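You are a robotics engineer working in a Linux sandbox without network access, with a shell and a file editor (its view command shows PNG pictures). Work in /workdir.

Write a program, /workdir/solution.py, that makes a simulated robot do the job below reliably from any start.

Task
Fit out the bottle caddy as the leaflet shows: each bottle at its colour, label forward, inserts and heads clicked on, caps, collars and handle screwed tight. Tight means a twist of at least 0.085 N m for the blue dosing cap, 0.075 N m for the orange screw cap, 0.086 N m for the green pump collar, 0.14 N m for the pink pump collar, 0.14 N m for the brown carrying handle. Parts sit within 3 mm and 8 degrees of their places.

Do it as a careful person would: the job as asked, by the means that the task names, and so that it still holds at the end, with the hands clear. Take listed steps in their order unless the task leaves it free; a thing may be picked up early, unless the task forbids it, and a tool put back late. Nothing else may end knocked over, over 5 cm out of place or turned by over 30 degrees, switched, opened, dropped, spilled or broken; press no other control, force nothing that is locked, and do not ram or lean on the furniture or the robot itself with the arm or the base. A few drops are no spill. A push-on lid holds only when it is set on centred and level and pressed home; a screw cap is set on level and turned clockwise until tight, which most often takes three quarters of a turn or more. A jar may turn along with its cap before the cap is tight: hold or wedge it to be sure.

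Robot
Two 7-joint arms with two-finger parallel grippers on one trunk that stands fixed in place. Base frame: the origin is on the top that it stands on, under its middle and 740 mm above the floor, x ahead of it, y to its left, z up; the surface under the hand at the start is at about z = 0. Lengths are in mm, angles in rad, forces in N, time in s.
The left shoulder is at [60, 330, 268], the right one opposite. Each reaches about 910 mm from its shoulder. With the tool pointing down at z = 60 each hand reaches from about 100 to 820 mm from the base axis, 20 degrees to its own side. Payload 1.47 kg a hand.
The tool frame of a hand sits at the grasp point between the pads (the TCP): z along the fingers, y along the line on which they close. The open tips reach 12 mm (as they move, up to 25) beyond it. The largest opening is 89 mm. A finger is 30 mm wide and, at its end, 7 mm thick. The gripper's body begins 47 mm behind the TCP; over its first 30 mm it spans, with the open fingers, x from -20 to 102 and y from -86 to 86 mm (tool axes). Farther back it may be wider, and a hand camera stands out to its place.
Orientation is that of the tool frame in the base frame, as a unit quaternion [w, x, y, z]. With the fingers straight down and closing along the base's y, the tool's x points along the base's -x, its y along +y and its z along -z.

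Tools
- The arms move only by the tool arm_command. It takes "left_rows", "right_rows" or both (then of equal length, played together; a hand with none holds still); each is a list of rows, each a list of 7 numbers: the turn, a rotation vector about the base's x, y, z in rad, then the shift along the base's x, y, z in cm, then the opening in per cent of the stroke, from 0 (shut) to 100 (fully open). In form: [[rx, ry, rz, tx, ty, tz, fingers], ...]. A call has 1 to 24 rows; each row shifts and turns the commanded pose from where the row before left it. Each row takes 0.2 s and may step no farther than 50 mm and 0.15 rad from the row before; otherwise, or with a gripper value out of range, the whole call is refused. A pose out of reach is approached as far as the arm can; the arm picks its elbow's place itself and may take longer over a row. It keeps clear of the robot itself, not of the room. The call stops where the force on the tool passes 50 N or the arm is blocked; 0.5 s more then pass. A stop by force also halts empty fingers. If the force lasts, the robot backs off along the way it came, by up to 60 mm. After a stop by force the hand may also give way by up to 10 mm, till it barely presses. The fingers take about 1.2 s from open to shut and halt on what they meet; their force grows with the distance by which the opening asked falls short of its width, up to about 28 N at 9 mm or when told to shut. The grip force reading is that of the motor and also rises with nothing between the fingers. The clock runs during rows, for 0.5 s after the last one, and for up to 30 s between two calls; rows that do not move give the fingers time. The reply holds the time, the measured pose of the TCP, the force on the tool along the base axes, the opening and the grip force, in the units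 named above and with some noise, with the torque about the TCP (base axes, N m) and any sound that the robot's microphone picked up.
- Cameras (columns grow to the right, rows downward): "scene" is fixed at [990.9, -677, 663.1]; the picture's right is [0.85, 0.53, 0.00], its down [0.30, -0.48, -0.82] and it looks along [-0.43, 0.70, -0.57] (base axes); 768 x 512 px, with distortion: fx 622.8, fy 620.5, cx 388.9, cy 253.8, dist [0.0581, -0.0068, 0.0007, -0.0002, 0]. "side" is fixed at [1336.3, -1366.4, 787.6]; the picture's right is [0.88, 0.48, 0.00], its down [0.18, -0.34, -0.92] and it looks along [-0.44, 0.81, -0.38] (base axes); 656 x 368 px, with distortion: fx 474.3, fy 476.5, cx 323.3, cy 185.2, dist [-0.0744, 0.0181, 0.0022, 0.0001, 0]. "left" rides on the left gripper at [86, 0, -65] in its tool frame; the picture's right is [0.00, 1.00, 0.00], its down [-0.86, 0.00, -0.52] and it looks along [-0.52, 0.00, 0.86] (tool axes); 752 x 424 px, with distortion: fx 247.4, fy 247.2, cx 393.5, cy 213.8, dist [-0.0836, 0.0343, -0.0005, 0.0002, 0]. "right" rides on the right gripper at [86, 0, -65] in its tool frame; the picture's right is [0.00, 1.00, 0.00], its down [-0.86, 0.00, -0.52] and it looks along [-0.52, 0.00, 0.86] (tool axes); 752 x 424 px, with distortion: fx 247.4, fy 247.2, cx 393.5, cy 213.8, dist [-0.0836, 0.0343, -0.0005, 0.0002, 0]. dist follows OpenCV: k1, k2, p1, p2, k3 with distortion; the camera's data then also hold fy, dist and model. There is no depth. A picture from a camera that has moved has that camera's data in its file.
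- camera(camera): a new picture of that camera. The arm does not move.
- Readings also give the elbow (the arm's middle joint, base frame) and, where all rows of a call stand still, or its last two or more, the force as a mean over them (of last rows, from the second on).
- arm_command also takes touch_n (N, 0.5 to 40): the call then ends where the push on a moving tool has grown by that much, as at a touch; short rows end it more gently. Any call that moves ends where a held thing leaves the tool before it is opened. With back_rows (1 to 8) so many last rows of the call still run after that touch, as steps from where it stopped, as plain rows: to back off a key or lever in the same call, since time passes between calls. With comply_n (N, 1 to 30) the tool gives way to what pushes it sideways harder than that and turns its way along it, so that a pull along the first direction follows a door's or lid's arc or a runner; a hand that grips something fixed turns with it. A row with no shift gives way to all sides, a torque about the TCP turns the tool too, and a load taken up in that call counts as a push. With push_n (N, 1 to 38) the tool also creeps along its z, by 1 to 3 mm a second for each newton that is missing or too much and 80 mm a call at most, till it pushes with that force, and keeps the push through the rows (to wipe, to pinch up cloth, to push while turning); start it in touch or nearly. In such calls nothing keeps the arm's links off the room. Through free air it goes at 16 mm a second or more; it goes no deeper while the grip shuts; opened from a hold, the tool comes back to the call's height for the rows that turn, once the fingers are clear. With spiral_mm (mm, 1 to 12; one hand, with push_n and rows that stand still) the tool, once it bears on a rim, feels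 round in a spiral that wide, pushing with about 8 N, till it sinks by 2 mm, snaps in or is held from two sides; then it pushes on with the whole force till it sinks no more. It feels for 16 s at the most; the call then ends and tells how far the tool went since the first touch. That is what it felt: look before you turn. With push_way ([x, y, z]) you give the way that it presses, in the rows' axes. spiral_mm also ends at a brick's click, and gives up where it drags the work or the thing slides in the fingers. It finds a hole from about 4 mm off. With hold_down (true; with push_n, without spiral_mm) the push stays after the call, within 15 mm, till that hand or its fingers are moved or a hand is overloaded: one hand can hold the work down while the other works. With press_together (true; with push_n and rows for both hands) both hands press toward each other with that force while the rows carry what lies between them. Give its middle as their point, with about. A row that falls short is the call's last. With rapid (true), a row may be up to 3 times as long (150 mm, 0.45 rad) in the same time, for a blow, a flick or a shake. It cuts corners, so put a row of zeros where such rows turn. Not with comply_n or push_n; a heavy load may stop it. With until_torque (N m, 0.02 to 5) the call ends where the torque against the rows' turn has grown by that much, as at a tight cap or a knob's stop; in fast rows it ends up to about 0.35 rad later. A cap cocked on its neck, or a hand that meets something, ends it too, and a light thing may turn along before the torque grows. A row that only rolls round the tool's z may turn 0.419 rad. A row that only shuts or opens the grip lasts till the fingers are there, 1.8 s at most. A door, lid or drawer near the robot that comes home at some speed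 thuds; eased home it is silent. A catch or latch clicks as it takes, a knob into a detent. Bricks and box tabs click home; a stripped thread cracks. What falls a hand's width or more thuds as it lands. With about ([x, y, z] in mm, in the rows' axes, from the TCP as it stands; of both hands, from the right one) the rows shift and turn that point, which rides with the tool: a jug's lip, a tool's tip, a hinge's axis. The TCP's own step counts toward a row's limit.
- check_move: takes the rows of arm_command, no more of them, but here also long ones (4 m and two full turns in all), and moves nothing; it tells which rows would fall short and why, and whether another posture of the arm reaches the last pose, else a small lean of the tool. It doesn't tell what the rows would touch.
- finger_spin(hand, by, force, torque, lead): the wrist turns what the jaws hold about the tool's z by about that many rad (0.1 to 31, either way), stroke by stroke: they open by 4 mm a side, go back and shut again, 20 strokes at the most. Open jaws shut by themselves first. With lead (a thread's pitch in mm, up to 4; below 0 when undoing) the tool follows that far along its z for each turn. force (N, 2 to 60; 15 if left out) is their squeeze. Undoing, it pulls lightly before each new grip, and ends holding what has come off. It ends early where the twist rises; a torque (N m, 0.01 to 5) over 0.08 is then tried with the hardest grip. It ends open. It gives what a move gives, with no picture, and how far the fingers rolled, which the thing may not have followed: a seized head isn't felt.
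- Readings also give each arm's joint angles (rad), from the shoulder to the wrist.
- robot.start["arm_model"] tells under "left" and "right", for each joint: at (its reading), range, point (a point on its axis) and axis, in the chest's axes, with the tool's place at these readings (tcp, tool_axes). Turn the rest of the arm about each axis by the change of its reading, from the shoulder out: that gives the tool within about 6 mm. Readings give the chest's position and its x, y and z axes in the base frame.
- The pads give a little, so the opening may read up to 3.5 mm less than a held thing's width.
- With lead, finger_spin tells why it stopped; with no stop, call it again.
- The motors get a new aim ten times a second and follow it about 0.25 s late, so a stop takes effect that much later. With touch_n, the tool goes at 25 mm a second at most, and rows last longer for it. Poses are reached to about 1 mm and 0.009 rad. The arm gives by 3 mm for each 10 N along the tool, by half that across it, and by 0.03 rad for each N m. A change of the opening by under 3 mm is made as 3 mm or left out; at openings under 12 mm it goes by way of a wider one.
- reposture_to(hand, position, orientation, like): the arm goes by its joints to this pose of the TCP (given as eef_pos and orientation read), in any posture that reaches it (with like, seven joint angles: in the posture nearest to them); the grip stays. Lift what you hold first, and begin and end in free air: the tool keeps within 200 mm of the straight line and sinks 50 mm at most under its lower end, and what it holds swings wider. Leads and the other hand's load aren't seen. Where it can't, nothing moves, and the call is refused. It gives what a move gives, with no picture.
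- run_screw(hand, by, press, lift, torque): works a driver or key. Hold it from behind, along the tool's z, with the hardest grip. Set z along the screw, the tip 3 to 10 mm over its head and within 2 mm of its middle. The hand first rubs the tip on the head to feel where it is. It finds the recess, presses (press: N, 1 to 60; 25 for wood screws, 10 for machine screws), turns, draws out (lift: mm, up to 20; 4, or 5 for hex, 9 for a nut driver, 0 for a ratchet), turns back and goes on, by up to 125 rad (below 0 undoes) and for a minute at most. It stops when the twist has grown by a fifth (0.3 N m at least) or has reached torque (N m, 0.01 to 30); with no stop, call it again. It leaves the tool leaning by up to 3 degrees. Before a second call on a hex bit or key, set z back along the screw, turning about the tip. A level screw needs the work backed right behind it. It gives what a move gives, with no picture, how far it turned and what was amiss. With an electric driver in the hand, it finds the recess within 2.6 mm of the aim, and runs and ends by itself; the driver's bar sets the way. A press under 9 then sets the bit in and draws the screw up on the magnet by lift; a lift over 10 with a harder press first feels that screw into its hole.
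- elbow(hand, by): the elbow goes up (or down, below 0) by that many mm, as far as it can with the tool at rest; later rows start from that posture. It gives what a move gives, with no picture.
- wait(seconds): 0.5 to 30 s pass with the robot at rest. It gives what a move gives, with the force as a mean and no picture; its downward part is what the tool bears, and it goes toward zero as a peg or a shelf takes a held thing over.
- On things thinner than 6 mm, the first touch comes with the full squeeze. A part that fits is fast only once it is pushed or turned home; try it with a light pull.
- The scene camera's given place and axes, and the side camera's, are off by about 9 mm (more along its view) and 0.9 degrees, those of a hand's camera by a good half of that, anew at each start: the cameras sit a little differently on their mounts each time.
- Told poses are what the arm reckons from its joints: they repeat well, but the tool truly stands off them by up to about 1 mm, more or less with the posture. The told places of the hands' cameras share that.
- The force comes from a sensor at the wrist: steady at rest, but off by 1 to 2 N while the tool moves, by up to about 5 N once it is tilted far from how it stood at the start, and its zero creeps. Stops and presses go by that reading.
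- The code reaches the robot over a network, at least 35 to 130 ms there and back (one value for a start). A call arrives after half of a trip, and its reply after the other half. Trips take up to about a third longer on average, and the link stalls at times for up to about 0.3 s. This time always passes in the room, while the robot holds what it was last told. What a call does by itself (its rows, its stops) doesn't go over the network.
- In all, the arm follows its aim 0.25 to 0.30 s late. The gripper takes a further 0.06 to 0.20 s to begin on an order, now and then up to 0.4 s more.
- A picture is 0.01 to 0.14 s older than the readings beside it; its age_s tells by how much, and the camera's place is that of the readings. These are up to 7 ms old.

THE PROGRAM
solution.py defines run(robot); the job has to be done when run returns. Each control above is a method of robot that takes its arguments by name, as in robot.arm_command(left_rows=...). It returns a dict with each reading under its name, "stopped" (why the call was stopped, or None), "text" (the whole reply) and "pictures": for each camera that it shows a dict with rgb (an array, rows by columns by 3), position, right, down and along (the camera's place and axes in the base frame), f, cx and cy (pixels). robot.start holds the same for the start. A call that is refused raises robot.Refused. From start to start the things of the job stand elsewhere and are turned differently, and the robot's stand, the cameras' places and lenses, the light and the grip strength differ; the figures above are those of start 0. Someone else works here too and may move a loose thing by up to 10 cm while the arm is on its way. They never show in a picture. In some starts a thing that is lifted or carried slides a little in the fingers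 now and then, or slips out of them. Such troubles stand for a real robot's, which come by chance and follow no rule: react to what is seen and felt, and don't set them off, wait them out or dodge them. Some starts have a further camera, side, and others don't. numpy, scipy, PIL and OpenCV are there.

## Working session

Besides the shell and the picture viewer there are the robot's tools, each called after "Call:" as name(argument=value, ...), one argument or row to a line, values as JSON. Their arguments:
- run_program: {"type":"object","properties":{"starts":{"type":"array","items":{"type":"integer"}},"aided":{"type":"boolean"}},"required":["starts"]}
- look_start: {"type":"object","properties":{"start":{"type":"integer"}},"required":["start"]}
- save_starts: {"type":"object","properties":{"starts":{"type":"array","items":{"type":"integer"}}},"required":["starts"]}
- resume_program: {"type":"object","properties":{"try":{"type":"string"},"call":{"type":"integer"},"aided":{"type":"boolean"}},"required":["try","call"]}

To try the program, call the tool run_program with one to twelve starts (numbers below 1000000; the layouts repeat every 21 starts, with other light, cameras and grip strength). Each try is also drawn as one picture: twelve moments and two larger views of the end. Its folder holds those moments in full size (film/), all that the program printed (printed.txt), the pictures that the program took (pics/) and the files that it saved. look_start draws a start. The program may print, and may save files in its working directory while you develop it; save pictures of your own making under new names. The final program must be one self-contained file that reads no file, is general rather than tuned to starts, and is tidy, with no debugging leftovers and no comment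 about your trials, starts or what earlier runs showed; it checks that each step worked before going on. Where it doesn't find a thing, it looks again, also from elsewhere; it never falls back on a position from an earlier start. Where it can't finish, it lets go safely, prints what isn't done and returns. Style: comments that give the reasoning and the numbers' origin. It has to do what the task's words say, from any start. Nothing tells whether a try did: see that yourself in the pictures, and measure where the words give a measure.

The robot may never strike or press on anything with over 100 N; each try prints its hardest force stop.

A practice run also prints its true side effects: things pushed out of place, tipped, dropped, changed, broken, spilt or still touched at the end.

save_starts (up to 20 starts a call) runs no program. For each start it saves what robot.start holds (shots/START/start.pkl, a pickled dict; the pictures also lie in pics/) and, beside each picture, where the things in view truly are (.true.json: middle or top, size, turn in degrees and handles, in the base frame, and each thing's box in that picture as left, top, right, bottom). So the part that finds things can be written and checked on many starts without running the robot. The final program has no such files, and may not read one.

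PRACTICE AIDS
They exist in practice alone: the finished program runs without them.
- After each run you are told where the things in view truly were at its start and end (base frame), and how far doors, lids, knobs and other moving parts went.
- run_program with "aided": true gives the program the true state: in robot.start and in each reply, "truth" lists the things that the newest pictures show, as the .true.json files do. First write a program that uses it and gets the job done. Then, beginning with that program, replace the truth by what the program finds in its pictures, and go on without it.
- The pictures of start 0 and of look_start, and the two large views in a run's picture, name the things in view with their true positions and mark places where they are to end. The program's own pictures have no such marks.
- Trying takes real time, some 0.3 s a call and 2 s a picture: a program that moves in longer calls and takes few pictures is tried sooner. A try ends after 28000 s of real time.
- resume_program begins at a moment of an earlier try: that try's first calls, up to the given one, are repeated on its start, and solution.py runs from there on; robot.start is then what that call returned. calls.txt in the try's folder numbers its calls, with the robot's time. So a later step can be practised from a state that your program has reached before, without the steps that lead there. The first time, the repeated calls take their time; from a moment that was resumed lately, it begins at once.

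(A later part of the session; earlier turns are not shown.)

```bash
cd /workdir; cat dev/src/45_plan.py; cat dev/sheet.py; cat dev/plain.py; ls runs | tail -14; ls runs/041_start154; cat runs/041_start154/printed.txt
```

```text
# ---------------------------------------------------------------------------------------------
# Choosing grips
# ---------------------------------------------------------------------------------------------

BACK_OFF = Pose(p=-25 * Z)     # the tool comes to a grip, and leaves it, along its own axis
FLOOR_GAP = 1.5                # what the fingers leave over the board: the arm is true to about 1 mm
Plan = collections.namedtuple("Plan", "hand grip opening end")


class Grip:
    """A way to hold a part. tips is the pose of the tool's axes at the finger tips, in the part's
    frame. Merit is counted in millimetres of clearance that it is worth."""

    def __init__(self, part, tips, merit, lean=None):
        points = tips.inverse()(part.shape.points)
        within = np.min([15 - np.abs(points[:, 0]), -points[:, 2], 40 + points[:, 2]], axis=0)     # the pads' border
        gripped = points[within > 0, 1]
        self.width, middle = np.ptp(gripped), (gripped.max() + gripped.min()) / 2
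        self.least_width = np.ptp(points[within > min(3, within.max() / 2), 1])      # should the very border miss
        # In a grip from the side, the open fingers have to pass the whole part.
        self.span = self.width if lean is None else 2 * np.abs(points[:, 1] - middle).max()
        self.tool = tips @ Pose(p=[0, middle, -tip_reach(self.width)])
        self.merit, self.lean = merit, lean
        self.on_nozzle = part.kind == "head" and self.width > 2 * part.shape.high[1] + 0.5

    def floor_gap(self, part, terrain):
        tool = part.pose @ self.tool
        return min(terrain.floor_gap(tool(gripper_points(round(width)))) for width in (self.width, self.span + 14))


def top_grips(part, terrain, asides=(0,)):
    """Grips along the part's axis, or so far aside along the pads: across a bottle's faces, else
    at any turn. A head is held beside its nozzle, or at need squarely across it, but not askew on it."""
    grips = []
    for spin, higher, aside in itertools.product(range(0, 360, 90 if part.kind == "bottle" else 15),
                                                 (0, 2.5, 5), asides):
        R = pointing_down(math.radians(spin))
        grip = Grip(part, Pose(R, Z * (part.sizes.tips + higher) + aside * R[:, 0]), -2 * higher)
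        grip.merit -= 5 * grip.on_nozzle
        if (part.sizes.tips + higher < part.shape.height - 3 and not (grip.on_nozzle and spin % 180 != 90)
                and grip.floor_gap(part, terrain) > FLOOR_GAP):
            grips.append(grip)
    return grips


def side_grips(part, terrain, low, high, by_ends=False):
    """Grips that close level across the part, between two heights on it, or else on its ends, with the
    tool pitched. If it is pitched toward the top of a lying part, pitching the other way stands the part up."""
    if by_ends:
        sides, pitches = [heading(part.pose.axis) + PI / 2], [-35, -15, 0, 15, 35]
    elif 0.14 < part.pose.tilt < 2.7:
        sides, pitches = [heading(part.pose.axis)], [-30, -15, 0, 15, 27, 35, 42, 49, 55]
    else:
        sides = heading(part.pose.R[:, 0]) + np.arange(0, 2 * PI, PI / 2 if part.kind == "bottle" else PI / 4)
        pitches = [20, 35] if part.pose.tilt < 1 else [35, 49]
    waist = part.pose(Z * np.arange(low, high + 0.5)[:, None])
    heights = np.linspace(low, high, 2 * min(5, 1 + (high - low) // 5) + 1)[1::2]
    grips = []
    for lean, pitch, camera_side in itertools.product(map(toward, sides), np.radians(pitches), (1, -1)):
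        R = tool_axes(-math.cos(pitch) * Z - math.sin(pitch) * lean, camera_side * lean)
        for height, across, depth in itertools.product(heights, (-10, -5, 0, 5, 10), (4, 7, 10, 15)):
            tips = Pose(R, part.pose(Z * height) + R @ [across, 0, depth])
            if terrain.floor_gap(tips([[15, 0, 0], [-15, 0, 0]])) < FLOOR_GAP:
                continue
            # A grip is the firmer the longer the line of contact and the deeper it lies in the pads.
            x, _, z = tips.inverse()(waist).T
            inside = np.minimum(15 - np.abs(x), -z)
            merit = 2.5 * math.sqrt(min(smoothstep(inside, 1.5, 5).sum(), 16)) + 0.6 * min(inside.max(), 10)
            grip = Grip(part, part.pose.inverse() @ tips, merit, lean)
            gap = grip.floor_gap(part, terrain)
            grip.merit += min(gap, 4) - 5 * (part.kind == "head" and grip.width > 2 * part.shape.high[1] + 1.5)
            grip.merit -= 0.4 * (grip.width - grip.least_width)
            gripper = gripper_shape(round(min(STROKE, grip.span + 14)))
            if gap > FLOOR_GAP and gripper.distance(grip.tool.inverse()(part.shape.points[::3])).min() > 5:
                grips.append(grip)
    return grips


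def set_downs(part, grip, tilt):
    """Ways to let the part go on the board, tilted so far toward x: (merit, tool pose over the origin).
    The fingers or the camera may meet the board first. A squat part can then be let go a little
    above it and still leaning, by 16 degrees less than it could lean without falling over."""
    spare = math.atan2(np.abs(part.shape.pieces[0].corners[:, 1]).max(), part.shape.middle[2]) - math.radians(16)
    lean = unit(flat(part.pose.axis)) if grip.lean is None else grip.lean
    for extra in np.arange(0, spare, math.radians(6)) if part.squat and grip.lean is not None else [0.0]:
        R = turn(-Z * heading(lean)) @ part.pose.R
        pose = Pose(swing(R[:, 2], turn(Y * (tilt + extra)) @ Z) @ R)
        lowest = pose(part.shape.corners)[:, 2].min()
        gap = max(0.0, lowest + FLOOR_GAP - (pose @ grip.tool)(gripper_points(round(grip.width)))[:, 2].min())
        tool = (pose @ grip.tool).shifted(Z * (BOARD_TOP + gap - lowest) - flat(pose(part.shape.middle)))
        lean_of_tool = angle_between(tool.axis, -Z)
        if gap <= 6 * part.squat and lean_of_tool < math.radians(58):
            yield -1.2 * gap - 10 * extra - 4 * lean_of_tool ** 2, tool


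def free_places(terrain, radius):
    """The free spots of the board, each turned in twelve ways."""
    return [Pose(turn(Z * side), flat(spot)) for spot in terrain.free_spots(radius) for side in np.arange(12) * PI / 6]


def on_places(tool, places):
    return [place @ tool for place in places]


def suits_pitched_grip(hands, terrain, place):
    """Whether a part that lies at the place, with its top toward x, could be taken at 45 degrees."""
    tools = [place @ Pose(tool_axes(-Z - X, side * X), [30, 0, 35]) for side in (1, -1)]
    return any(room(terrain, tool, 50) > 10 and hand.reaches(tool, terrain, 130) for tool in tools for hand in hands)


def on_seat(part, seat, hold):
    """The tool's poses with the part home: one if its front matters, else at every turn."""
    return [seat.spun(spin) @ hold.inverse() for spin in np.arange(1 if part.has_front else 24) * PI / 12]


def room(terrain, tool, opening):
    """The gripper's clearance at a pose and on its way there."""
    cloud = gripper_points(round(min(STROKE, opening)))
    return min(terrain.clearance(pose(cloud)) for pose in (tool, tool @ BACK_OFF))


def best_end(hand, terrain, tools, opening, rise):
    """The roomiest and easiest of the tool's poses that the hand reaches from that much higher, or None."""
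    rooms = [room(terrain, tool, opening) for tool in tools]
    for k in np.argsort([hand.effort(tool) - min(gap, 14) for tool, gap in zip(tools, rooms)]):
        if rooms[k] >= LEAST_ROOM and hand.reaches(tools[k], terrain, rise):
            return tools[k]
    return None


def best_plan(hands, part, terrain, ways, end_terrain):
    """The best hand and grip to take the part with, or None. A way is its merit, a grip, and a
    function that lists the tool's poses at which that grip could end."""
    ranked = []
    for merit, grip, ends in sorted(ways, key=lambda way: -way[0])[:400]:
        tool = part.pose @ grip.tool
        # Less play between the open fingers and the part is worth it only to gain room outside.
        options = [(min(gap, 14) - cost, grip.span + play) for play, cost in ((14, 0), (8, 4))
                   for gap in [room(terrain, tool, grip.span + play)] if gap >= LEAST_ROOM]
        # A grip that has been tried at this very place has led nowhere; it gets one more chance.
        repeats = sum(norm(tool.p - old.p) < 25 and norm(rotvec(tool.R @ old.R.T)) < 0.4 for old in part.tried)
        if options and repeats < 2 and terrain.clearance(tool(gripper_points(round(grip.width)))) >= LEAST_ROOM / 2:
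            worth, opening = max(options)
            ranked += [(merit + worth - 5 * repeats - hand.effort(tool), hand, grip, opening, ends) for hand in hands]
    tries = 0
    for _, hand, grip, opening, ends in sorted(ranked, key=lambda option: -option[0]):
        tool = part.pose @ grip.tool
        if tries < 60 and hand.reaches(tool, terrain, 130):
            tries += 1
            end = best_end(hand, end_terrain, ends(), grip.span + 10, part.lift)
            if end is not None:
                return Plan(hand, grip, opening, end)
    return None


def plan_fitting(hands, world, part):
    """A plan that takes the part straight to its seat, or None."""
    end_terrain = world.terrain(part, *world.stack(part))
    terrain = end_terrain if world.has_entered(part) else world.terrain(part)
    if part.pose.tilt < 0.7:
        # Held across its nozzle, a head would pivot about it under the push.
        grips = [grip for grip in top_grips(part, terrain) if not grip.on_nozzle]
    elif part.kind == "pump":
        # A pump cannot be stood up, so it goes into the neck in a pitched grip. The pads must end
        # so little below its flange that its body has entered before they meet the neck.
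        grips = [grip for grip in side_grips(part, terrain, *part.sizes.waist)
                 if angle_between(grip.tool.axis, -Z) < 1.0
                 and grip.tool(gripper_shape(round(grip.width)).corners)[:, 2].min() > 71]
    else:
        return None
    ways = [(grip.merit, grip, functools.partial(on_seat, part, world.seat(part), grip.tool.inverse()))
            for grip in grips]
    return best_plan(hands, part, terrain, ways, end_terrain)


def plan_setting_down(hands, world, part, tilt):
    """A plan that leaves the part at that tilt on a free spot of the board, or None. A long part
    that stays lying may be taken almost anywhere along it, but a pump by its dip tube only at need."""
    terrain, height = world.terrain(part), round(part.shape.height)
    if part.pose.tilt <= 0.14:
        waists = [(round(part.sizes.tips), min(height, round(part.sizes.tips) + 20))]
    elif tilt and height > 50:
        waists = [(55, 100), (10, 40)] if part.kind == "pump" else [(10, height - 10)]
    else:
        waists = [part.sizes.waist]
    places = free_places(terrain, part.shape.radius if tilt else part.shape.high[0])
    places = [place for place in places if not tilt or suits_pitched_grip(hands, terrain, place)]

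    def best(grips):
        ways = [(grip.merit + merit, grip, functools.partial(on_places, tool, places))
                for grip in grips for merit, tool in set_downs(part, grip, tilt)]
        return best_plan(hands, part, terrain, ways, terrain)

    def choices():
        """The firmest grips come first; the others are for a part that lies close to something."""
        if part.pose.tilt < 0.7:
            yield top_grips(part, terrain)
            yield top_grips(part, terrain, (-8, 8))
        for waist in waists:
            yield side_grips(part, terrain, *waist)
        if part.squat and tilt and abs(part.pose.tilt - PI / 2) < 0.4:
            yield side_grips(part, terrain, 0, height, by_ends=True)

    return next(filter(None, map(best, choices())), None)
"""contact sheet of a plain run's pictures between two robot times: sheet.py RUN t0 t1 [cols] [width] [x0 y0 x1 y1]"""
import sys, glob, json, cv2, numpy as np
run=glob.glob('/workdir/runs/'+sys.argv[1]+'*')[0]; t0,t1=map(float,sys.argv[2:4])
cols=int(sys.argv[4]) if len(sys.argv)>4 else 4; W=int(sys.argv[5]) if len(sys.argv)>5 else 376
crop=list(map(int,sys.argv[6:10]))
ims=[]
pics=iter(sorted((f for f in glob.glob(run+'/pics/*.png') if not f.split('/')[-1].startswith('000')),key=lambda f:int(f.split('/')[-1].split('_')[0])))
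for l in open(run+'/calls.txt'):
    n,t,_,name=l.split()[:4]
    if name=='camera': f=next(pics,None)
    if name=='camera' and f and t0<=float(t)<=t1:
        im=cv2.imread(f); j=json.load(open(f[:-3]+'json'))
        if crop: im=im[crop[1]:crop[3],crop[0]:crop[2]]
        im=cv2.resize(im,(W,int(im.shape[0]*W/im.shape[1])),interpolation=cv2.INTER_AREA if W<im.shape[1] else cv2.INTER_CUBIC)
        p=j.get('position') or [0,0,0]
        cv2.putText(im,f"{n} {t}s {f.split('_')[-1][0]} {np.round(p).astype(int).tolist()}",(3,13),0,0.42,(0,255,255),1)
        ims.append(im)
ims+= [ims[0]*0]*(-len(ims)%cols)
cv2.imwrite('/tmp/a.png',np.vstack([np.hstack(ims[i:i+cols]) for i in range(0,len(ims),cols)]))
print(len(ims))
"""replay of a plain run from its pictures"""
from off import *
import json
class Plain:
    def __init__(s,run):
        s.dir=glob.glob('/workdir/runs/'+run+'*')[0]; s.hands={n:FakeHand(n) for n in('left','right')}
        pics=iter(sorted((f for f in glob.glob(s.dir+'/pics/*.png') if not f.split('/')[-1].startswith('000')),key=lambda f:int(f.split('/')[-1].split('_')[0])))
        s.F={int(l.split()[0]):next(pics) for l in open(s.dir+'/calls.txt') if l.split()[3]=='camera'}
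    def view(s,n,opening=88.7):
        f=s.F[n]; h=s.hands[f[:-4].split('_')[-1]]; h.opening=opening
        p=json.load(open(f[:-3]+'json')); p['rgb']=np.ascontiguousarray(cv2.imread(f)[...,::-1])
        axes=np.column_stack([p['right'],p['down'],p['along']])
        v=View(p,h,Pose(turn(rotvec(axes)),p['position'])@NOMINAL_MOUNT.inverse()); v.n=n; return v
    def views(s,a,b,opening=88.7): return [s.view(n,opening) for n in s.F if a<=n<=b]
    def world(s):
        path='/workdir/dev/cache/plain_'+s.dir.split('/')[-1]+'.pkl'; w=World()
        if not glob.glob(path):
            w.read_survey([s.view(n) for n in list(s.F)[:16]]); save_world(path,w,s.hands)
        P,_,m=pickle.load(open(path,'rb'))
        for t in (w.board,w.caddy,w.stand,w.leaflet,*w.parts.values()): t.pose=P[t.name]
        for n,h in s.hands.items(): h.mount,h.balance=m[n]
        return w
def fit_up_to(w,kinds):
    for k in kinds:
        for p in w.parts.values():
            if p.kind==k: p.pose=w.seat(p); w.fitted.append(p)
def sheet(ims,cols=5,path='/tmp/a.png'):
    ims=list(ims); ims+=[ims[0]*0]*(-len(ims)%cols); cv2.imwrite(path,np.vstack([np.hstack(ims[i:i+cols]) for i in range(0,len(ims),cols)]))
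040_start139
040_start140
040_start141
040_start143
041_start147
041_start148
041_start149
041_start150
041_start151
041_start152
041_start153
041_start154
041_start155
041_start156
calls.txt
film
film.png
pics
printed.txt
solution.py
green head: the green head did not come to rest where it can be gripped
green head: the green head did not come to rest where it can be gripped
green head: the green head did not come to rest where it can be gripped
green head: the green head did not come to rest where it can be gripped
green head: the green head did not come to rest where it can be gripped
green head: the green head did not come to rest where it can be gripped
green head: the green head did not come to rest where it can be gripped
green head: no way was found to grip the green head
Giving up: the green head could not be fitted.
Not done: brown handle, green head.
```

Call:
resume_program(
  try="041_start153",
  call=1,
)

```text
start 153: the program crashed; ended at 1 s after 0 calls; force stops 0; side effects: none; picture: runs/042_start153/film.png
truly, at the start (base frame, mm): wooden bottle caddy middle [425.0, -70.0, 33.0], turned 90.0 degrees; blue bottle middle [385.0, -314.0, 58.0], turned -47.0 degrees; green bottle middle [500.0, -285.0, 58.0], turned 90.0 degrees; orange bottle middle [472.0, -416.0, 58.0], turned -111.0 degrees; pink bottle middle [342.0, -233.0, 58.0], turned 175.0 degrees; thin spray pump middle [400.0, 145.0, 71.0], turned 90.0 degrees; thick foam pump middle [604.0, 230.0, 20.0], turned 3.0 degrees; pale blue pour spout middle [507.0, -232.0, 19.0], turned 91.0 degrees; blue dosing cap middle [567.0, -457.0, 24.0], turned -69.0 degrees; pale orange dropper plug middle [524.0, -62.0, 17.0], turned 51.0 degrees; orange screw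 cap middle [590.0, -212.0, 22.0], turned 90.0 degrees; green pump collar middle [602.0, 65.0, 17.0], turned -14.0 degrees; green spray head middle [559.0, 227.0, 17.0], turned -40.0 degrees; pink pump collar middle [476.0, 165.0, 17.0], turned 118.0 degrees; pink foam head middle [483.0, 225.0, 17.0], turned -5.0 degrees; brown carrying handle middle [636.0, 14.0, 18.0], turned 67.0 degrees
truly, at the end (base frame, mm): wooden bottle caddy middle [425.0, -70.0, 33.0], turned 90.0 degrees; blue bottle middle [385.0, -314.0, 58.0], turned -47.0 degrees; green bottle middle [500.0, -285.0, 58.0], turned 90.0 degrees; orange bottle middle [472.0, -416.0, 58.0], turned -111.0 degrees; pink bottle middle [342.0, -233.0, 58.0], turned 175.0 degrees; thin spray pump middle [400.0, 145.0, 71.0], turned 90.0 degrees; thick foam pump middle [604.0, 230.0, 20.0], turned 3.0 degrees; pale blue pour spout middle [507.0, -232.0, 19.0], turned 91.0 degrees; blue dosing cap middle [567.0, -457.0, 24.0], turned -69.0 degrees; pale orange dropper plug middle [524.0, -62.0, 17.0], turned 51.0 degrees; orange screw cap middle [590.0, -212.0, 22.0], turned 90.0 degrees; green pump collar middle [602.0, 65.0, 17.0], turned -14.0 degrees; green spray head middle [559.0, 227.0, 17.0], turned -40.0 degrees; pink pump collar middle [476.0, 165.0, 17.0], turned 118.0 degrees; pink foam head middle [483.0, 225.0, 17.0], turned -5.0 degrees; brown carrying handle middle [636.0, 14.0, 18.0], turned 67.0 degrees
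Traceback (most recent call last):
  File "solution.py", line 2291, in run
    job = Job(robot)
  File "solution.py", line 2111, in __init__
    self.hands = [Hand(link, "right"), Hand(link, "left")]
                  ~~~~^^^^^^^^^^^^^^^
  File "solution.py", line 1027, in __init__
    self.note_offset(link.robot.start["pictures"][name])
                     ~~~~~~~~~~~~~~~~~~~~~~~~~~~~^^^^^^
KeyError: 'right'
```

```bash
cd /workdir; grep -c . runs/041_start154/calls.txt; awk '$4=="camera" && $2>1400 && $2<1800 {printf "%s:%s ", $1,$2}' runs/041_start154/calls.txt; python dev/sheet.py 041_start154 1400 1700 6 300
```

```text
2430
1029:1401.0 1039:1415.5 1042:1419.5 1045:1423.4 1048:1427.3 1051:1434.3 1054:1437.2 1057:1439.3 1062:1443.5 1065:1445.8 1070:1454.5 1080:1467.8 1083:1471.7 1086:1475.6 1089:1479.5 1092:1490.2 1095:1493.2 1098:1495.0 1103:1499.2 1106:1501.6 1110:1504.4 1120:1517.7 1123:1521.6 1126:1525.5 1129:1529.4 1134:1536.0 1137:1539.9 1140:1543.8 1143:1547.7 1148:1552.2 1151:1556.1 1154:1560.0 1157:1563.9 1160:1571.1 1163:1574.0 1166:1576.2 1171:1580.4 1174:1582.7 1178:1589.1 1188:1603.5 1191:1607.4 1194:1611.3 1197:1615.2 1200:1625.6 1203:1628.6 1206:1630.5 1211:1634.9 1214:1637.6 1218:1640.4 1228:1654.8 1231:1658.7 1234:1662.6 1237:1666.5 1240:1676.7 1243:1679.6 1246:1681.8 1251:1686.0 1254:1688.3 1258:1691.1 1268:1705.4 1271:1709.3 1274:1713.2 1277:1717.1 1282:1726.2 1285:1729.1 1288:1731.4 1293:1735.7 1296:1738.0 1302:1746.8 1312:1760.0 1315:1763.9 1318:1767.8 1321:1771.8 1326:1778.5 1329:1782.4 1332:1786.3 1335:1790.2 1340:1794.7 1343:1798.6 60
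```

```bash
cd /workdir; cat dev/src/26_parts.py; sed -n 1,140p dev/src/10_shapes.py | grep -n -i -A14 "head"
```

```text
# For each kind of part: how high on it the finger tips go in a grip from above, and the stretch of
# it that is gripped from the side. Then three heights of its foot over the board, which follow from
# the parts' sizes: where it would catch on its seat's rim, below which it has entered, and home.
Kind = collections.namedtuple("Kind", "tips waist rim entered home")
KINDS = {"bottle": Kind(52, (40, 70), CADDY_TOP, 30, POCKET_FLOOR),
         "insert": Kind(11.5, (0, 10), NECK_TOP, 104, 100),
         "cap": Kind(8, (2, 27), 110, 104, 95.3),
         "pump": Kind(91.5, (88, 90), 44, 39, 20.5),
         "collar": Kind(3, (1, 17), 110.5, 105.5, 95),
         "head": Kind(3, (1, 17), 130.5, 131.5, 122),
         "handle": Kind(128, (70, 110), STUD_TOP, 47.8, 37)}
# The twists (N m) that the task calls tight.
TIGHT = {"blue cap": 0.085, "orange cap": 0.075, "green collar": 0.086, "pink collar": 0.14, "brown handle": 0.14}


class Part(Thing):
    """A loose part. lying lists the tilts at which it may rest, in degrees."""

    def __init__(self, name, shape, colour, lying):
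        super().__init__(name, shape)
        self.kind, self.colour, self.lying = name.split()[-1], colour, lying
        self.sizes = KINDS[self.kind]
        self.has_front = self.kind in ("bottle", "head")
        self.squat = bool(shape.height < 35)
        self.lift = {"pump": 150, "bottle": 130, "handle": 110}.get(self.kind, 70)     # from its seat to clear air
        self.entry = Z * 66 * (self.kind == "pump")     # what meets the seat first: its foot, or a pump's body
        self.last_place = None      # where it was last seen or held
        self.clicked = False        # whether it has been heard to snap home
        self.tried = []             # the tool's poses in all grips tried on it so far

    def refit(self, views, others, standing=True, reaches=(6, 4, 3, 2, 1.5, 1)):
        """Fits it from where it is thought to be, and returns its agreement. What is nearly upright
        rests flat on its foot or flange; only the handle may lean on its peg."""
        flat_foot = standing and self.kind != "handle" and self.pose.tilt < 0.14
        if flat_foot:
            self.pose = self.pose.turned(rotvec(swing(self.pose.axis, Z)), self.middle)
        lean = 0.002 if flat_foot else 0.1
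        return fit(self, views, others,
                   [5, 5, 1.5 if standing else 4, lean, lean, 0.2 if self.has_front else 0.002], reaches)

    def lose(self):
        """Forgets its pose, and returns the trouble that this is."""
        self.last_place, self.pose = self.middle, None
        return Trouble(f"the {self.name} is not where it was")

    def colour_share(self, views, others):
        """How much of it shows its own colour in the near views; a part in its place gives 0.8 or more."""
        points = self.pose(self.shape.lattice(4))
        shown = [0.7] * 12      # a part that is hardly in view stays where it was
        for view in best_views(views, self.middle, 4):
            pixels, inside = view.project(points)
            depth, colour = view.cast(points, [self])
            inside &= depth < np.minimum(400, view.cast(points, others)[0])
            inside[inside] = view.unhidden()[tuple(pixels[inside, ::-1].astype(int).T)]
            if inside.any():
                colours = view.colours(pixels[inside])
                glare = smoothstep(colours.max(axis=1), 0.7, 0.85)
                shown += list(np.maximum(glare, families(colours)[np.arange(len(colours)), colour[inside]]))
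        return np.mean(shown)

    def seems_gone(self, views, others):
        return self.colour_share(views, others) < 0.55

    def is_vouched_for(self, score, views, others):
        """Whether a fit with that agreement counts. Shaded sides fade into the board, so half as many
        edges will do where the part's colour fills its outline. White is too common for that."""
        return score >= FOUND or (score > FOUND / 2 and self.kind != "pump" and self.colour_share(views, others) > 0.9)

    def attitudes(self, tilt):
        """Its attitudes at one tilt, so closely spaced that no point is over 4 mm from one of them."""
        if tilt % 180 == 0:
            sides = np.arange(0, PI / 2, PI / 12) if self.kind == "bottle" else [0.0]
        else:
            sides = np.linspace(0, 2 * PI, math.ceil(PI * self.shape.radius / 4), endpoint=False)
        return [turn(Z * side) @ turn(Y * math.radians(tilt)) for side in sides]

    def search(self, evidence, views, board, others, guesses, count):
        """Fits the guesses and so many candidates of each tilt to the pictures, keeps the best of them
        and tells how well that fits. What has been lost may rest at any tilt, and on the caddy too."""
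        lost = self.pose is None and self.last_place is not None
        tilts = {0, *self.lying, *range(30, (181 if self.squat else 91) * lost, 30)}
        raised = CADDY_TOP if lost else 6 * (self.kind == "pump")
        # A label or nozzle may face anywhere, so the body is found first.
        body = Thing(self.name, Shape(*self.shape.pieces[:-1]) if self.has_front else self.shape)
        candidates = [candidate for tilt in tilts
                      for candidate in evidence.candidates(body.shape, self.attitudes(tilt), board, raised, count)]
        best = max((score for score, _ in candidates), default=0)
        results = []
        for body.pose in [*guesses, *(pose for score, pose in candidates if score > 0.75 * best)]:
            near = best_views(views, body.middle, 8)
            fit(body, near, others, [6, 6, 3, 0.2, 0.2, 0.2], (8, 6, 4, 3))
            fit(body, near, others, [3, 3, 3, 0.2, 0.2, 0.2], (3, 2, 1.5, 1))
            results.append((support(body, near, others), body.pose))
        if not results:
            return 0.0
        found = max(results, key=lambda result: result[0])[1]
        # A squat part has much the same outline from both ends, and a bottle at all turns.
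        near, ends = best_views(views, found(body.shape.middle), 8), []
        variants = [found.turned(PI * found.R[:, 0], found(body.shape.middle))] * self.squat
        for body.pose in [found, *variants, *[found.spun(PI / 6), found.spun(-PI / 6)] * (self.kind == "bottle")]:
            fit(body, near, others, [3, 3, 3, 0.2, 0.2, 0.2], (4, 3, 2))
            self.pose = body.pose
            self.find_front(near, others)
            score = fit(self, near, others, [3, 3, 3, 0.2, 0.2, 0.2], (3, 2, 1.5, 1))
            ends.append((support(self, near, others) * (1 + 0.1 * self.pose.axis[2]), score, self.pose))
        _, score, self.pose = max(ends, key=lambda end: end[0])
        return score

    def find_front(self, views, others, trust=0.0):
        """Turns a bottle or a head about its axis so that the pictures show its label's or nozzle's
        colour and edges. Its present turn gets the trust as a head start; tells if it has lost."""
        if not self.has_front:
            return False
        piece = self.shape.pieces[-1]
        mark = Thing("mark", self.shape.with_edges(piece.edges))
        inner = piece.corners.mean(axis=0) + 0.6 * (piece.corners - piece.corners.mean(axis=0))
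        angles = np.linspace(0, 2 * PI, 4 if self.kind == "bottle" else 48, endpoint=False)
        scores = trust * (angles == 0)
        for k, angle in enumerate(angles):
            mark.pose = self.pose.spun(angle)
            scores[k] += support(mark, views, others) / 100
            for view in views:
                pixels, inside = view.project(mark.pose(inner))
                inside &= view.cast(mark.pose(inner), [mark, *others])[1] == piece.colour
                fits = families(view.colours(pixels))
                # Each point counts for or against, so a side that no view shows wins if no other does.
                scores[k] += (fits[:, piece.colour] * (1 - fits[:, self.colour]) - 0.4)[inside].sum() / len(inner)
        self.pose = self.pose.spun(angles[scores.argmax()])
        return scores.argmax() > 0


def best_views(views, point, count):
    """The nearest views that have the point in the picture."""
    seeing = [view for view in views if view.project(point)[1]]
    return sorted(seeing, key=lambda view: norm(view.pose.p - point))[:count]


def make_parts():
    """All parts, the large ones first: each one found is ruled out for those that follow."""
    small = (30, 60, 90)
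    return {part.name: part for part in [
        Part("blue bottle", bottle_shape(BLUE, 25), BLUE, [90]),
        Part("green bottle", bottle_shape(GREEN, 17), GREEN, [90]),
        Part("orange bottle", bottle_shape(WARM, 20), WARM, [90]),
        Part("pink bottle", bottle_shape(PINK, 29), PINK, [90]),
        Part("brown handle", HANDLE, WARM, [85]),
        Part("blue cap", cap_shape(BLUE, 36.7, 31), BLUE, [90]),
        Part("orange cap", cap_shape(WARM, 31.7, 28), WARM, [90]),
        Part("pink collar", collar_shape(PINK, 40.8), PINK, small),
        Part("green collar", collar_shape(GREEN, 28.8), GREEN, small),
        Part("pink pump", pump_shape(PINK, 29), PINK, [80, 90]),
        Part("green pump", pump_shape(GREEN, 17), GREEN, [85]),
        Part("pink head", head_shape(PINK, 26, 12), PINK, small),
        Part("green head", head_shape(GREEN, 16, 3), GREEN, small),
        Part("blue insert", insert_shape(BLUE, 25, 21, 15.6, 13.5, 10), BLUE, small),
        Part("orange insert", insert_shape(WARM, 20, 18, 11.4, 9, 4), WARM, small)]}
```

View /tmp/a.png

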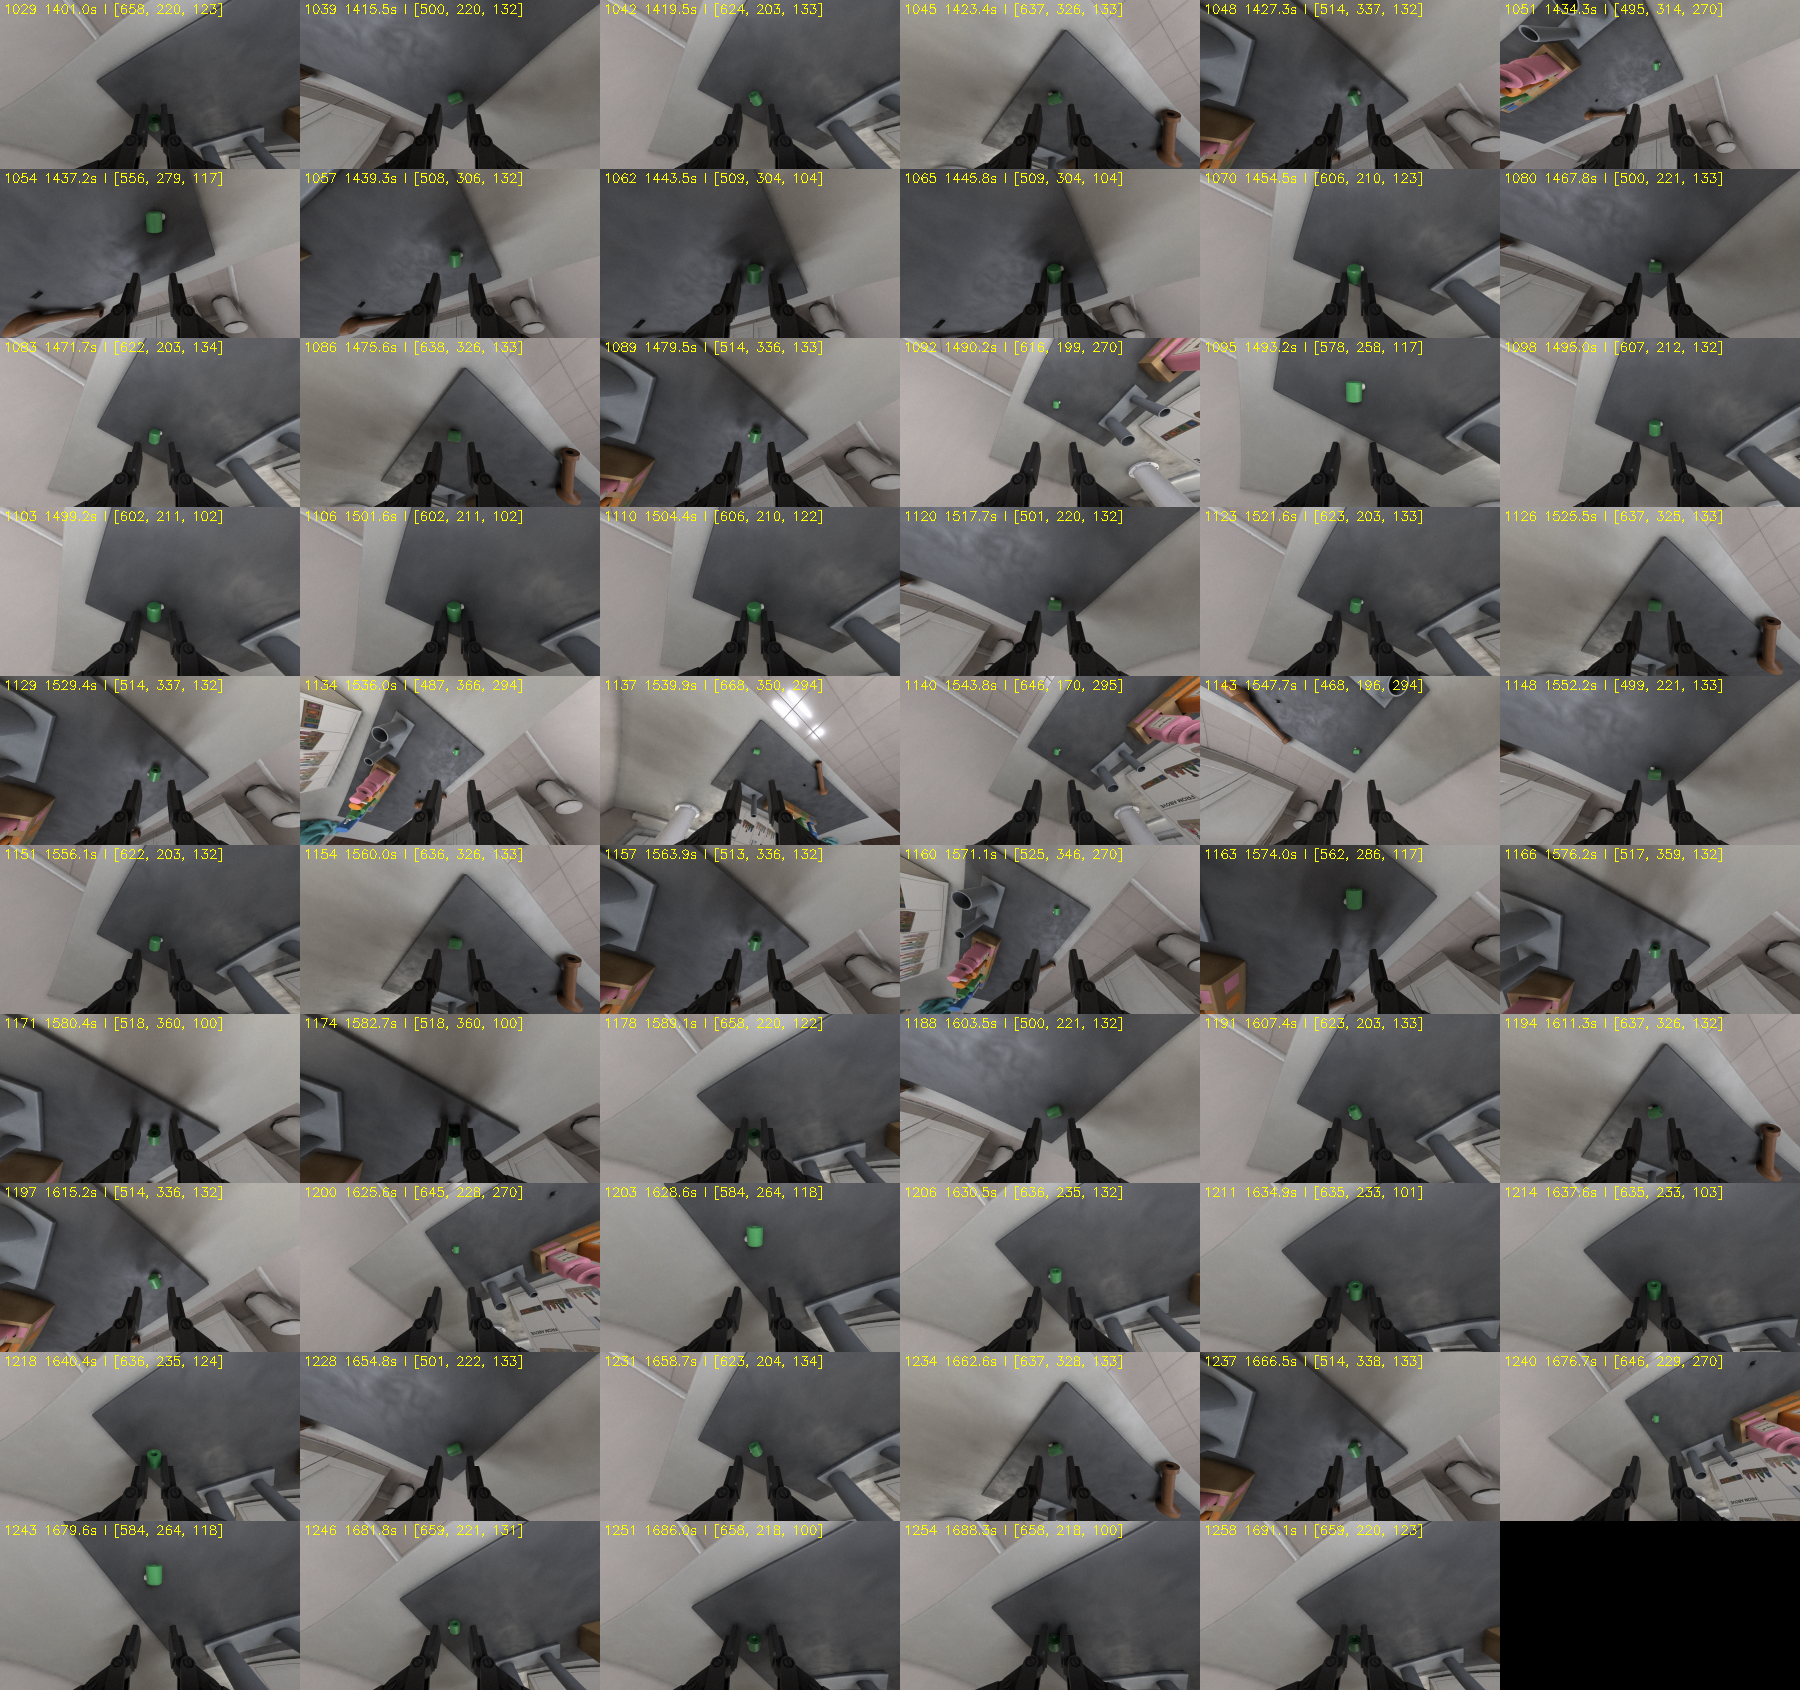

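```bash
cd /workdir; cat dev/off.py; cat dev/src/40_world.py; grep -n -A12 "def head_shape" dev/src/10_shapes.py
```

```text
"""offline helpers: views from saved pictures"""
import sys; sys.path.insert(0,'/workdir/dev')
import subprocess
from lib import *
import lib, pickle, glob, time
from data import survey
from truth import truth
from mont import mont
np.set_printoptions(precision=2,suppress=True,linewidth=200)
class FakeHand:
    def __init__(s,name): s.name=name; s.mount=NOMINAL_MOUNT; s.balance=np.ones(3); s.opening=88.7; s.load=s.hold=None; s.side=1 if name=='left' else -1
def mkview(p,hands):
    h=hands[p['cam']]; h.opening=float(p['st'][h.name+'_opening'])
    axes=np.column_stack([p['right'],p['down'],p['along']])
    tool=Pose(turn(rotvec(axes)),p['position'])@NOMINAL_MOUNT.inverse()
    return View(p,h,tool)
def load_views(s):
    hands={n:FakeHand(n) for n in('left','right')}
    return hands,[mkview(p,hands) for p in survey(s)]
def draw(view,things,box=None,s=4,reach=1.5,gain=1.0):
    im=np.clip(view.rgb*view.hand.balance*gain,0,255).astype(np.uint8)[...,::-1]
    if box is None: box=(0,0,752,424)
    l,t,r,b=box; pad=400
    im=cv2.copyMakeBorder(im,pad,pad,pad,pad,cv2.BORDER_CONSTANT)[t+pad:b+pad,l+pad:r+pad]
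    im=cv2.resize(im,None,fx=s,fy=s,interpolation=cv2.INTER_CUBIC)
    for th in things:
        e=Edges(view,th,[o for o in things if o is not th],reach)
        if not len(e.points): continue
        d=e.local[:,3:6]@th.pose.R.T*e.local[:,12:13]*0.3
        A=(view.project(e.points-d)[0]-[l,t]+.5)*s; B=(view.project(e.points+d)[0]-[l,t]+.5)*s
        for a,b_,c,o in zip(A,B,e.clarity,e.offset):
            col=(0,255,255) if c>0.4 and abs(o)<1 else (0,0,255)
            cv2.line(im,tuple((a*16).astype(int)),tuple((b_*16).astype(int)),col,1,cv2.LINE_AA,4)
    return im
def around(view,thing,others=(),size=240,margin=1.25):
    px,ok=view.project(thing.pose(thing.shape.corners)); c=(px.min(0)+px.max(0))/2; r=int(max(np.ptp(px,axis=0))*margin/2)+3
    r=min(r,300); c=np.clip(c,[-90,-90],[840,510]).astype(int)
    return cv2.resize(draw(view,[thing,*others],(c[0]-r,c[1]-r,c[0]+r,c[1]+r),max(1,round(size/2/r))),(size,size))
def calibrated(s):
    hands,views=load_views(s); m,b,c=pickle.load(open(f'/tmp/cal{s}.pkl','rb'))
    for n,h in hands.items(): h.mount,h.balance=m[n]
    return hands,views,Thing('board',BOARD,b),Thing('caddy',CADDY,c)
NAMES={'blue bottle':'blue bottle','green bottle':'green bottle','orange bottle':'orange bottle','pink bottle':'pink bottle','brown handle':'brown carrying handle','blue cap':'blue dosing cap','orange cap':'orange screw cap','pink collar':'pink pump collar','green collar':'green pump collar','pink pump':'thick foam pump','green pump':'thin spray pump','pink head':'pink foam head','green head':'green spray head','blue insert':'pale blue pour spout','orange insert':'pale orange dropper plug'}
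def boxmid(p): return p.pose((p.shape.low+p.shape.high)/2)
def save_world(path,w,hands):
    pickle.dump(({t.name:t.pose for t in (w.board,w.caddy,w.stand,w.leaflet,*w.parts.values())},None,{n:(h.mount,h.balance) for n,h in hands.items()}),open(path,'wb'))
def world_of(s):
    hands,views=load_views(s); P,cl,m=pickle.load(open(f'/workdir/dev/cache/w{s}.pkl','rb')); w=World()
    for t in (w.board,w.caddy,w.stand,w.leaflet,*w.parts.values()): t.pose=P[t.name]
    for n,h in hands.items(): h.mount,h.balance=m[n]
    return w,hands,views
# ---------------------------------------------------------------------------------------------
# The table
# ---------------------------------------------------------------------------------------------

# Corners of the space that is searched: all that the hands reach, up to the handle's height.
SEARCHED = np.array([[190, -540, 2], [740, 540, 170]])


class Terrain:
    """How high the things stand over each spot of the table, to keep clear of them."""

    CELL, LOW, SIZE = 2.0, np.array([-100, -900]), np.array([550, 900])
    MARGINS = (0, 2, 4, 6, 10, 14, 20)

    def __init__(self, board, things):
        self.board, self.unreachable = board, set()
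        height = np.full(self.SIZE, -100, np.float32)
        for thing in things:
            for piece in thing.shape.solids:
                corners = self.cells(thing.pose(piece.corners))
                rows, columns = np.mgrid[tuple(slice(a, b + 1)
                                               for a, b in zip(corners.min(axis=0), corners.max(axis=0)))]
                foot = np.stack([rows, columns, 0 * rows], axis=-1) * self.CELL + [*self.LOW, 0]
                gap = 0.7 - thing.pose.inverse()(foot) @ piece.planes[:, :3].T - piece.planes[:, 3]
                slope = piece.planes[:, :3] @ thing.pose.R[2]
                level = gap / np.where(np.abs(slope) < 1e-6, 1e-6, slope)
                top, bottom = level[..., slope > -1e-6].min(axis=-1), level[..., slope <= -1e-6].max(axis=-1)
                height[rows, columns] = np.maximum(height[rows, columns], np.where(top > bottom, top - 0.7, -100))
        self.heights = np.array([cv2.dilate(height, cv2.getStructuringElement(cv2.MORPH_ELLIPSE, (margin + 1,) * 2))
                                 for margin in self.MARGINS])

    def cells(self, points):
        return np.clip(np.rint((points[..., :2] - self.LOW) / self.CELL).astype(int), 0, self.SIZE - 1)

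    def floor(self, points):
        return BOARD_TOP * self.board.covers(points, 2.0)

    def floor_gap(self, points):
        return (points[:, 2] - self.floor(points)).min()

    def clearance(self, points):
        """How near (up to 20 mm) the points come to any thing on their way straight up or down."""
        rows, columns = self.cells(points).T
        above = (points[:, 2] - self.heights[:, rows, columns]).min(axis=1)
        return min(20.0, WALL - points[:, 1].max(), np.hypot(self.MARGINS, np.maximum(above, 0)).min())

    def rise(self, points, margin):
        """How far the points must go up to be that far from everything, sideways and upward."""
        rows, columns = self.cells(points).T
        tops = np.maximum(self.heights[np.searchsorted(self.MARGINS, margin), rows, columns], BOARD_TOP)
        return (tops + margin - points[:, 2]).max()

    def free_spots(self, radius):
        """The two roomiest places on each quarter of the board, well inside its border, for a thing of that radius."""
        distances = cv2.distanceTransform((self.heights[0] < 0).astype(np.uint8), cv2.DIST_L2, 5) * self.CELL
        chosen = []
        for stretch in np.array_split(np.arange(-340, 341, 20), 4):
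            spots = self.board.pose(list(itertools.product(range(-80, 81, 20), stretch, [BOARD_TOP])))
            room, count = distances[tuple(self.cells(spots).T)], len(chosen) + 2
            for k in np.argsort(-room):
                if (len(chosen) < count and room[k] > max(radius + 15, 0.6 * room.max())
                        and all(norm(spots[k] - spot) > 60 for spot in chosen)):
                    chosen.append(spots[k])
        return chosen


class World:
    """What is known of the things on the table. A part has no pose while it is held or lost."""

    def __init__(self):
        self.board, self.caddy = Thing("board", BOARD), Thing("caddy", CADDY)
        self.stand, self.leaflet = Thing("stand", STAND), Thing("leaflet", LEAFLET)
        self.parts = make_parts()
        self.fitted = []        # the parts that are home, in the order of their fitting
        self.confirmed = []     # the parts that have just been searched for

    def things(self, *but):
        """What stands on the table and may hide a thing or be in the way."""
        return [thing for thing in (self.caddy, self.stand, *self.parts.values())
                if thing.pose is not None and thing not in but]

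    def loose(self):
        return [part for part in self.parts.values() if part.pose is not None and part not in self.fitted]

    def terrain(self, *but):
        if self.leaflet.pose is None:      # nothing is known yet: anything may be anywhere
            return Terrain(None, [Thing("anything", Shape(block(GREY, *SEARCHED.T)), Pose())])
        # The leaflet's sides are faint and found only to within 30 mm.
        leaflets = [Thing("leaflet", LEAFLET, self.leaflet.pose @ Pose(p=[8, y, 0])) for y in (-30, 30)]
        return Terrain(self.board, [*self.things(*but), *leaflets, Thing("peg", PEG, self.board.pose)])

    # Seats

    def stack(self, part):
        """What else has been fitted at the part's pocket, from the bottom up."""
        return [other for other in self.fitted if other.colour == part.colour
                and other is not part and "handle" not in (other.kind, part.kind)]

    def mate(self, part):
        """The thing that the part goes onto or into; a head goes on the pump, not on its collar."""
        depth = {"bottle": 0, "insert": 1, "pump": 1}.get(part.kind, 2)
        return [self.caddy, *self.stack(part)[:depth]][-1]

    def seat(self, part):
        """The part's pose when it is home."""
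        seat = self.caddy.pose @ Pose(p=[0, 0 if part.kind == "handle" else POCKETS[part.colour], part.sizes.home])
        mate = self.mate(part)
        if mate is not self.caddy:
            seat.p[:2] = mate.pose(Z * mate.shape.height)[:2]
        return seat

    def misfit(self, part):
        """How far the part is from home: sideways, upward, leaning and, if that matters, turned."""
        pose = self.seat(part).inverse() @ part.pose
        datum = Z * part.sizes.tips if part.kind == "pump" else part.shape.middle     # where it shows
        offset = pose(datum) - datum
        return norm(offset[:2]), offset[2], pose.tilt, heading(pose.R[:, 0]) * part.has_front

    def has_entered(self, part):
        """Whether the part is in or on its seat and only has to be set straight and turned or pushed home.
        A head can jam on its stem while it leans far, and lifting it would take the bottle along."""
        _, above, lean, turned = self.misfit(part)
        aside = norm(flat(part.pose(part.entry) - self.seat(part).p))
        return (aside < 3.5 and above < part.sizes.entered - part.sizes.home
                and lean < (0.6 if part.kind == "head" else 0.17) and (part.kind != "bottle" or abs(turned) < 0.4))

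    # Looking again

    def refit_caddy(self, views):
        """Fits the caddy from where it is thought to be; what is on it goes along."""
        before = self.caddy.pose
        if fit(self.caddy, views, self.things(self.caddy), [4, 4, 0.01, 1e-4, 1e-4, 0.03], (6, 4, 3, 2, 1)) < FOUND:
            self.caddy.pose = before
            return False
        for part in self.fitted:
            part.pose = self.caddy.pose @ before.inverse() @ part.pose
        return True

    def refit_bottle(self, bottle, views):
        """Fits a bottle within its play in the pocket; what is on it goes along."""
        before = bottle.pose.p
        score = fit(bottle, views, self.things(bottle), [1.5, 1.5, 0.01, 1e-4, 1e-4, 0.08], (3, 2, 1.5, 1))
        for part in self.stack(bottle):
            part.pose = part.pose.shifted(bottle.pose.p - before)
        return score

    def refit(self, part, views, standing=True):
        """Fits a part from where it is thought to be, or else marks it as lost."""
        others = self.things(part)
        if not part.is_vouched_for(part.refit(views, others, standing), views, others):
            raise part.lose()
        part.last_place = part.middle

    def refit_seat(self, part, views):
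        if not self.refit_caddy(views):
            raise Trouble("the caddy is not where it was")
        bottle, mate = next(iter(self.stack(part)), None), self.mate(part)
        if bottle and not bottle.is_vouched_for(self.refit_bottle(bottle, views), views, self.things(bottle)):
            raise Trouble(f"the {bottle.name} is not seen in its place")
        if mate not in (self.caddy, bottle):
            fit(mate, views, self.things(mate), [1, 1, 0.01, 1e-4, 1e-4, 1e-4], (2, 1.5, 1, 1))

    # Searching

    def read_survey(self, views):
        """Calibrates the cameras and finds everything in pictures of the whole table."""
        for hand in {view.hand for view in views}:
            balance_white(hand, [view for view in views if view.hand is hand])
        calibrate(views, [], (2, 1, 1))
        evidence = Evidence(views, *SEARCHED)
        self.board.pose = evidence.rectangle(BOARD, GREY, 0, np.arange(-0.3, 0.3, 0.01))
        self.search_box(self.caddy, WARM, evidence, views)
        calibrate(views, [self.board, self.caddy], (6, 4, 3, 2, 1, 1))
        if min(agreement(thing, views, self.things(thing)) for thing in (self.board, self.caddy)) <= FOUND:
            raise Trouble("the caddy and its board were not found")
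        self.search_box(self.stand, WHITE, evidence, views)
        self.best_of(self.leaflet, evidence.leaflets(self.board.pose.p[0] - 150), views, (8, 5, 3))
        self.search(self.parts.values(), evidence, views)

    def review(self, views, box, held):
        """Checks the things in the views, and searches the box for those that are lost."""
        evidence = Evidence(views, *box)
        before = self.caddy.pose
        if not self.refit_caddy(views):
            if self.search_box(self.caddy, WARM, evidence, views) <= FOUND:
                self.caddy.pose = before
            for part in self.fitted:
                part.pose = self.caddy.pose @ before.inverse() @ part.pose
        for part in self.loose():
            if part.seems_gone(views, self.things(part)):
                part.lose()
        self.confirmed = self.lost(held)
        self.search(self.confirmed, evidence, views)

    def lost(self, held):
        return [part for part in self.parts.values() if part.pose is None and part not in held]

    def best_of(self, thing, poses, views, reaches):
        """Fits a thing that stands flat from each of the poses, and keeps the best."""
        results = []
        for thing.pose in poses:
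            results.append((fit(thing, views, self.things(thing), [8, 8, 0.01, 1e-4, 1e-4, 0.1], reaches), thing.pose))
        score, thing.pose = max(results, key=lambda result: result[0])
        return score

    def search_box(self, thing, colour, evidence, views):
        pose = evidence.rectangle(thing.shape, colour, BOARD_TOP, np.arange(0, PI, 0.025))
        return self.best_of(thing, [pose, pose.turned(Z * PI)], views, (6, 4, 3, 2, 1))

    def search(self, parts, evidence, views):
        """Looks for the parts in what the known things leave of the evidence. Those that are missed
        are looked for again, more thoroughly, when the others no longer mislead."""
        for thing in self.things(*parts):
            evidence.explain(thing)
        for part in [part for part in parts if not self.find(part, evidence, views, 3)]:
            self.find(part, evidence, views, 10)

    def find(self, part, evidence, views, count):
        """Looks for a part where it is likely to be and at so many other places; tells if it is found."""
        guesses = [] if part.pose is None else [part.pose]
        if part.kind == "pump" and part.last_place is None:
            guesses.append(self.stand.pose @ Pose(p=STAND_SEATS[part.colour]))
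        if part.last_place is not None and norm(flat(part.last_place - self.seat(part).p)) < 50:
            guesses += [self.seat(part).shifted(Z * up) for up in (0, part.sizes.rim - part.sizes.home)]
        others = self.things(part)
        score = part.search(evidence, views, self.board, others, guesses, count) - 0.01     # out of view is not found
        if not part.is_vouched_for(score, views, others) or part.seems_gone(views, others):
            part.pose = None
            return False
        part.last_place = part.middle
        evidence.explain(part)
        return True
141:def head_shape(colour, diameter, spout):
142-    return Shape(drum(colour, diameter, 18), patch(HOLE, ring(7.5, 0), -Z),
143-                 nozzle(6, 12, diameter / 2 - 1, diameter / 2 + spout))
144-
145-
146-HANDLE = Shape(lathe(WARM, (22, 0), (22, 10), (16, 14)), lathe(WARM, (16, 14), (16, 118)),
147-               lathe(WARM, (16, 118), (34, 130), (34, 146), (24, 152)))
148-
149-# The caddy's pockets: colour and place along it. Its origin lies on the board, x toward the tags.
150-POCKETS = {BLUE: -120.0, GREEN: -50.0, WARM: 50.0, PINK: 120.0}
151-CADDY_TOP, POCKET_FLOOR, STUD_TOP, NECK_TOP = 36.0, 8.0, 50.0, 108.0
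152-CADDY = Shape(block(WARM, (-35, 35), (-155, 155), (0, CADDY_TOP)),
153-              lathe(WHITE, (6, CADDY_TOP), (6, STUD_TOP)),
```

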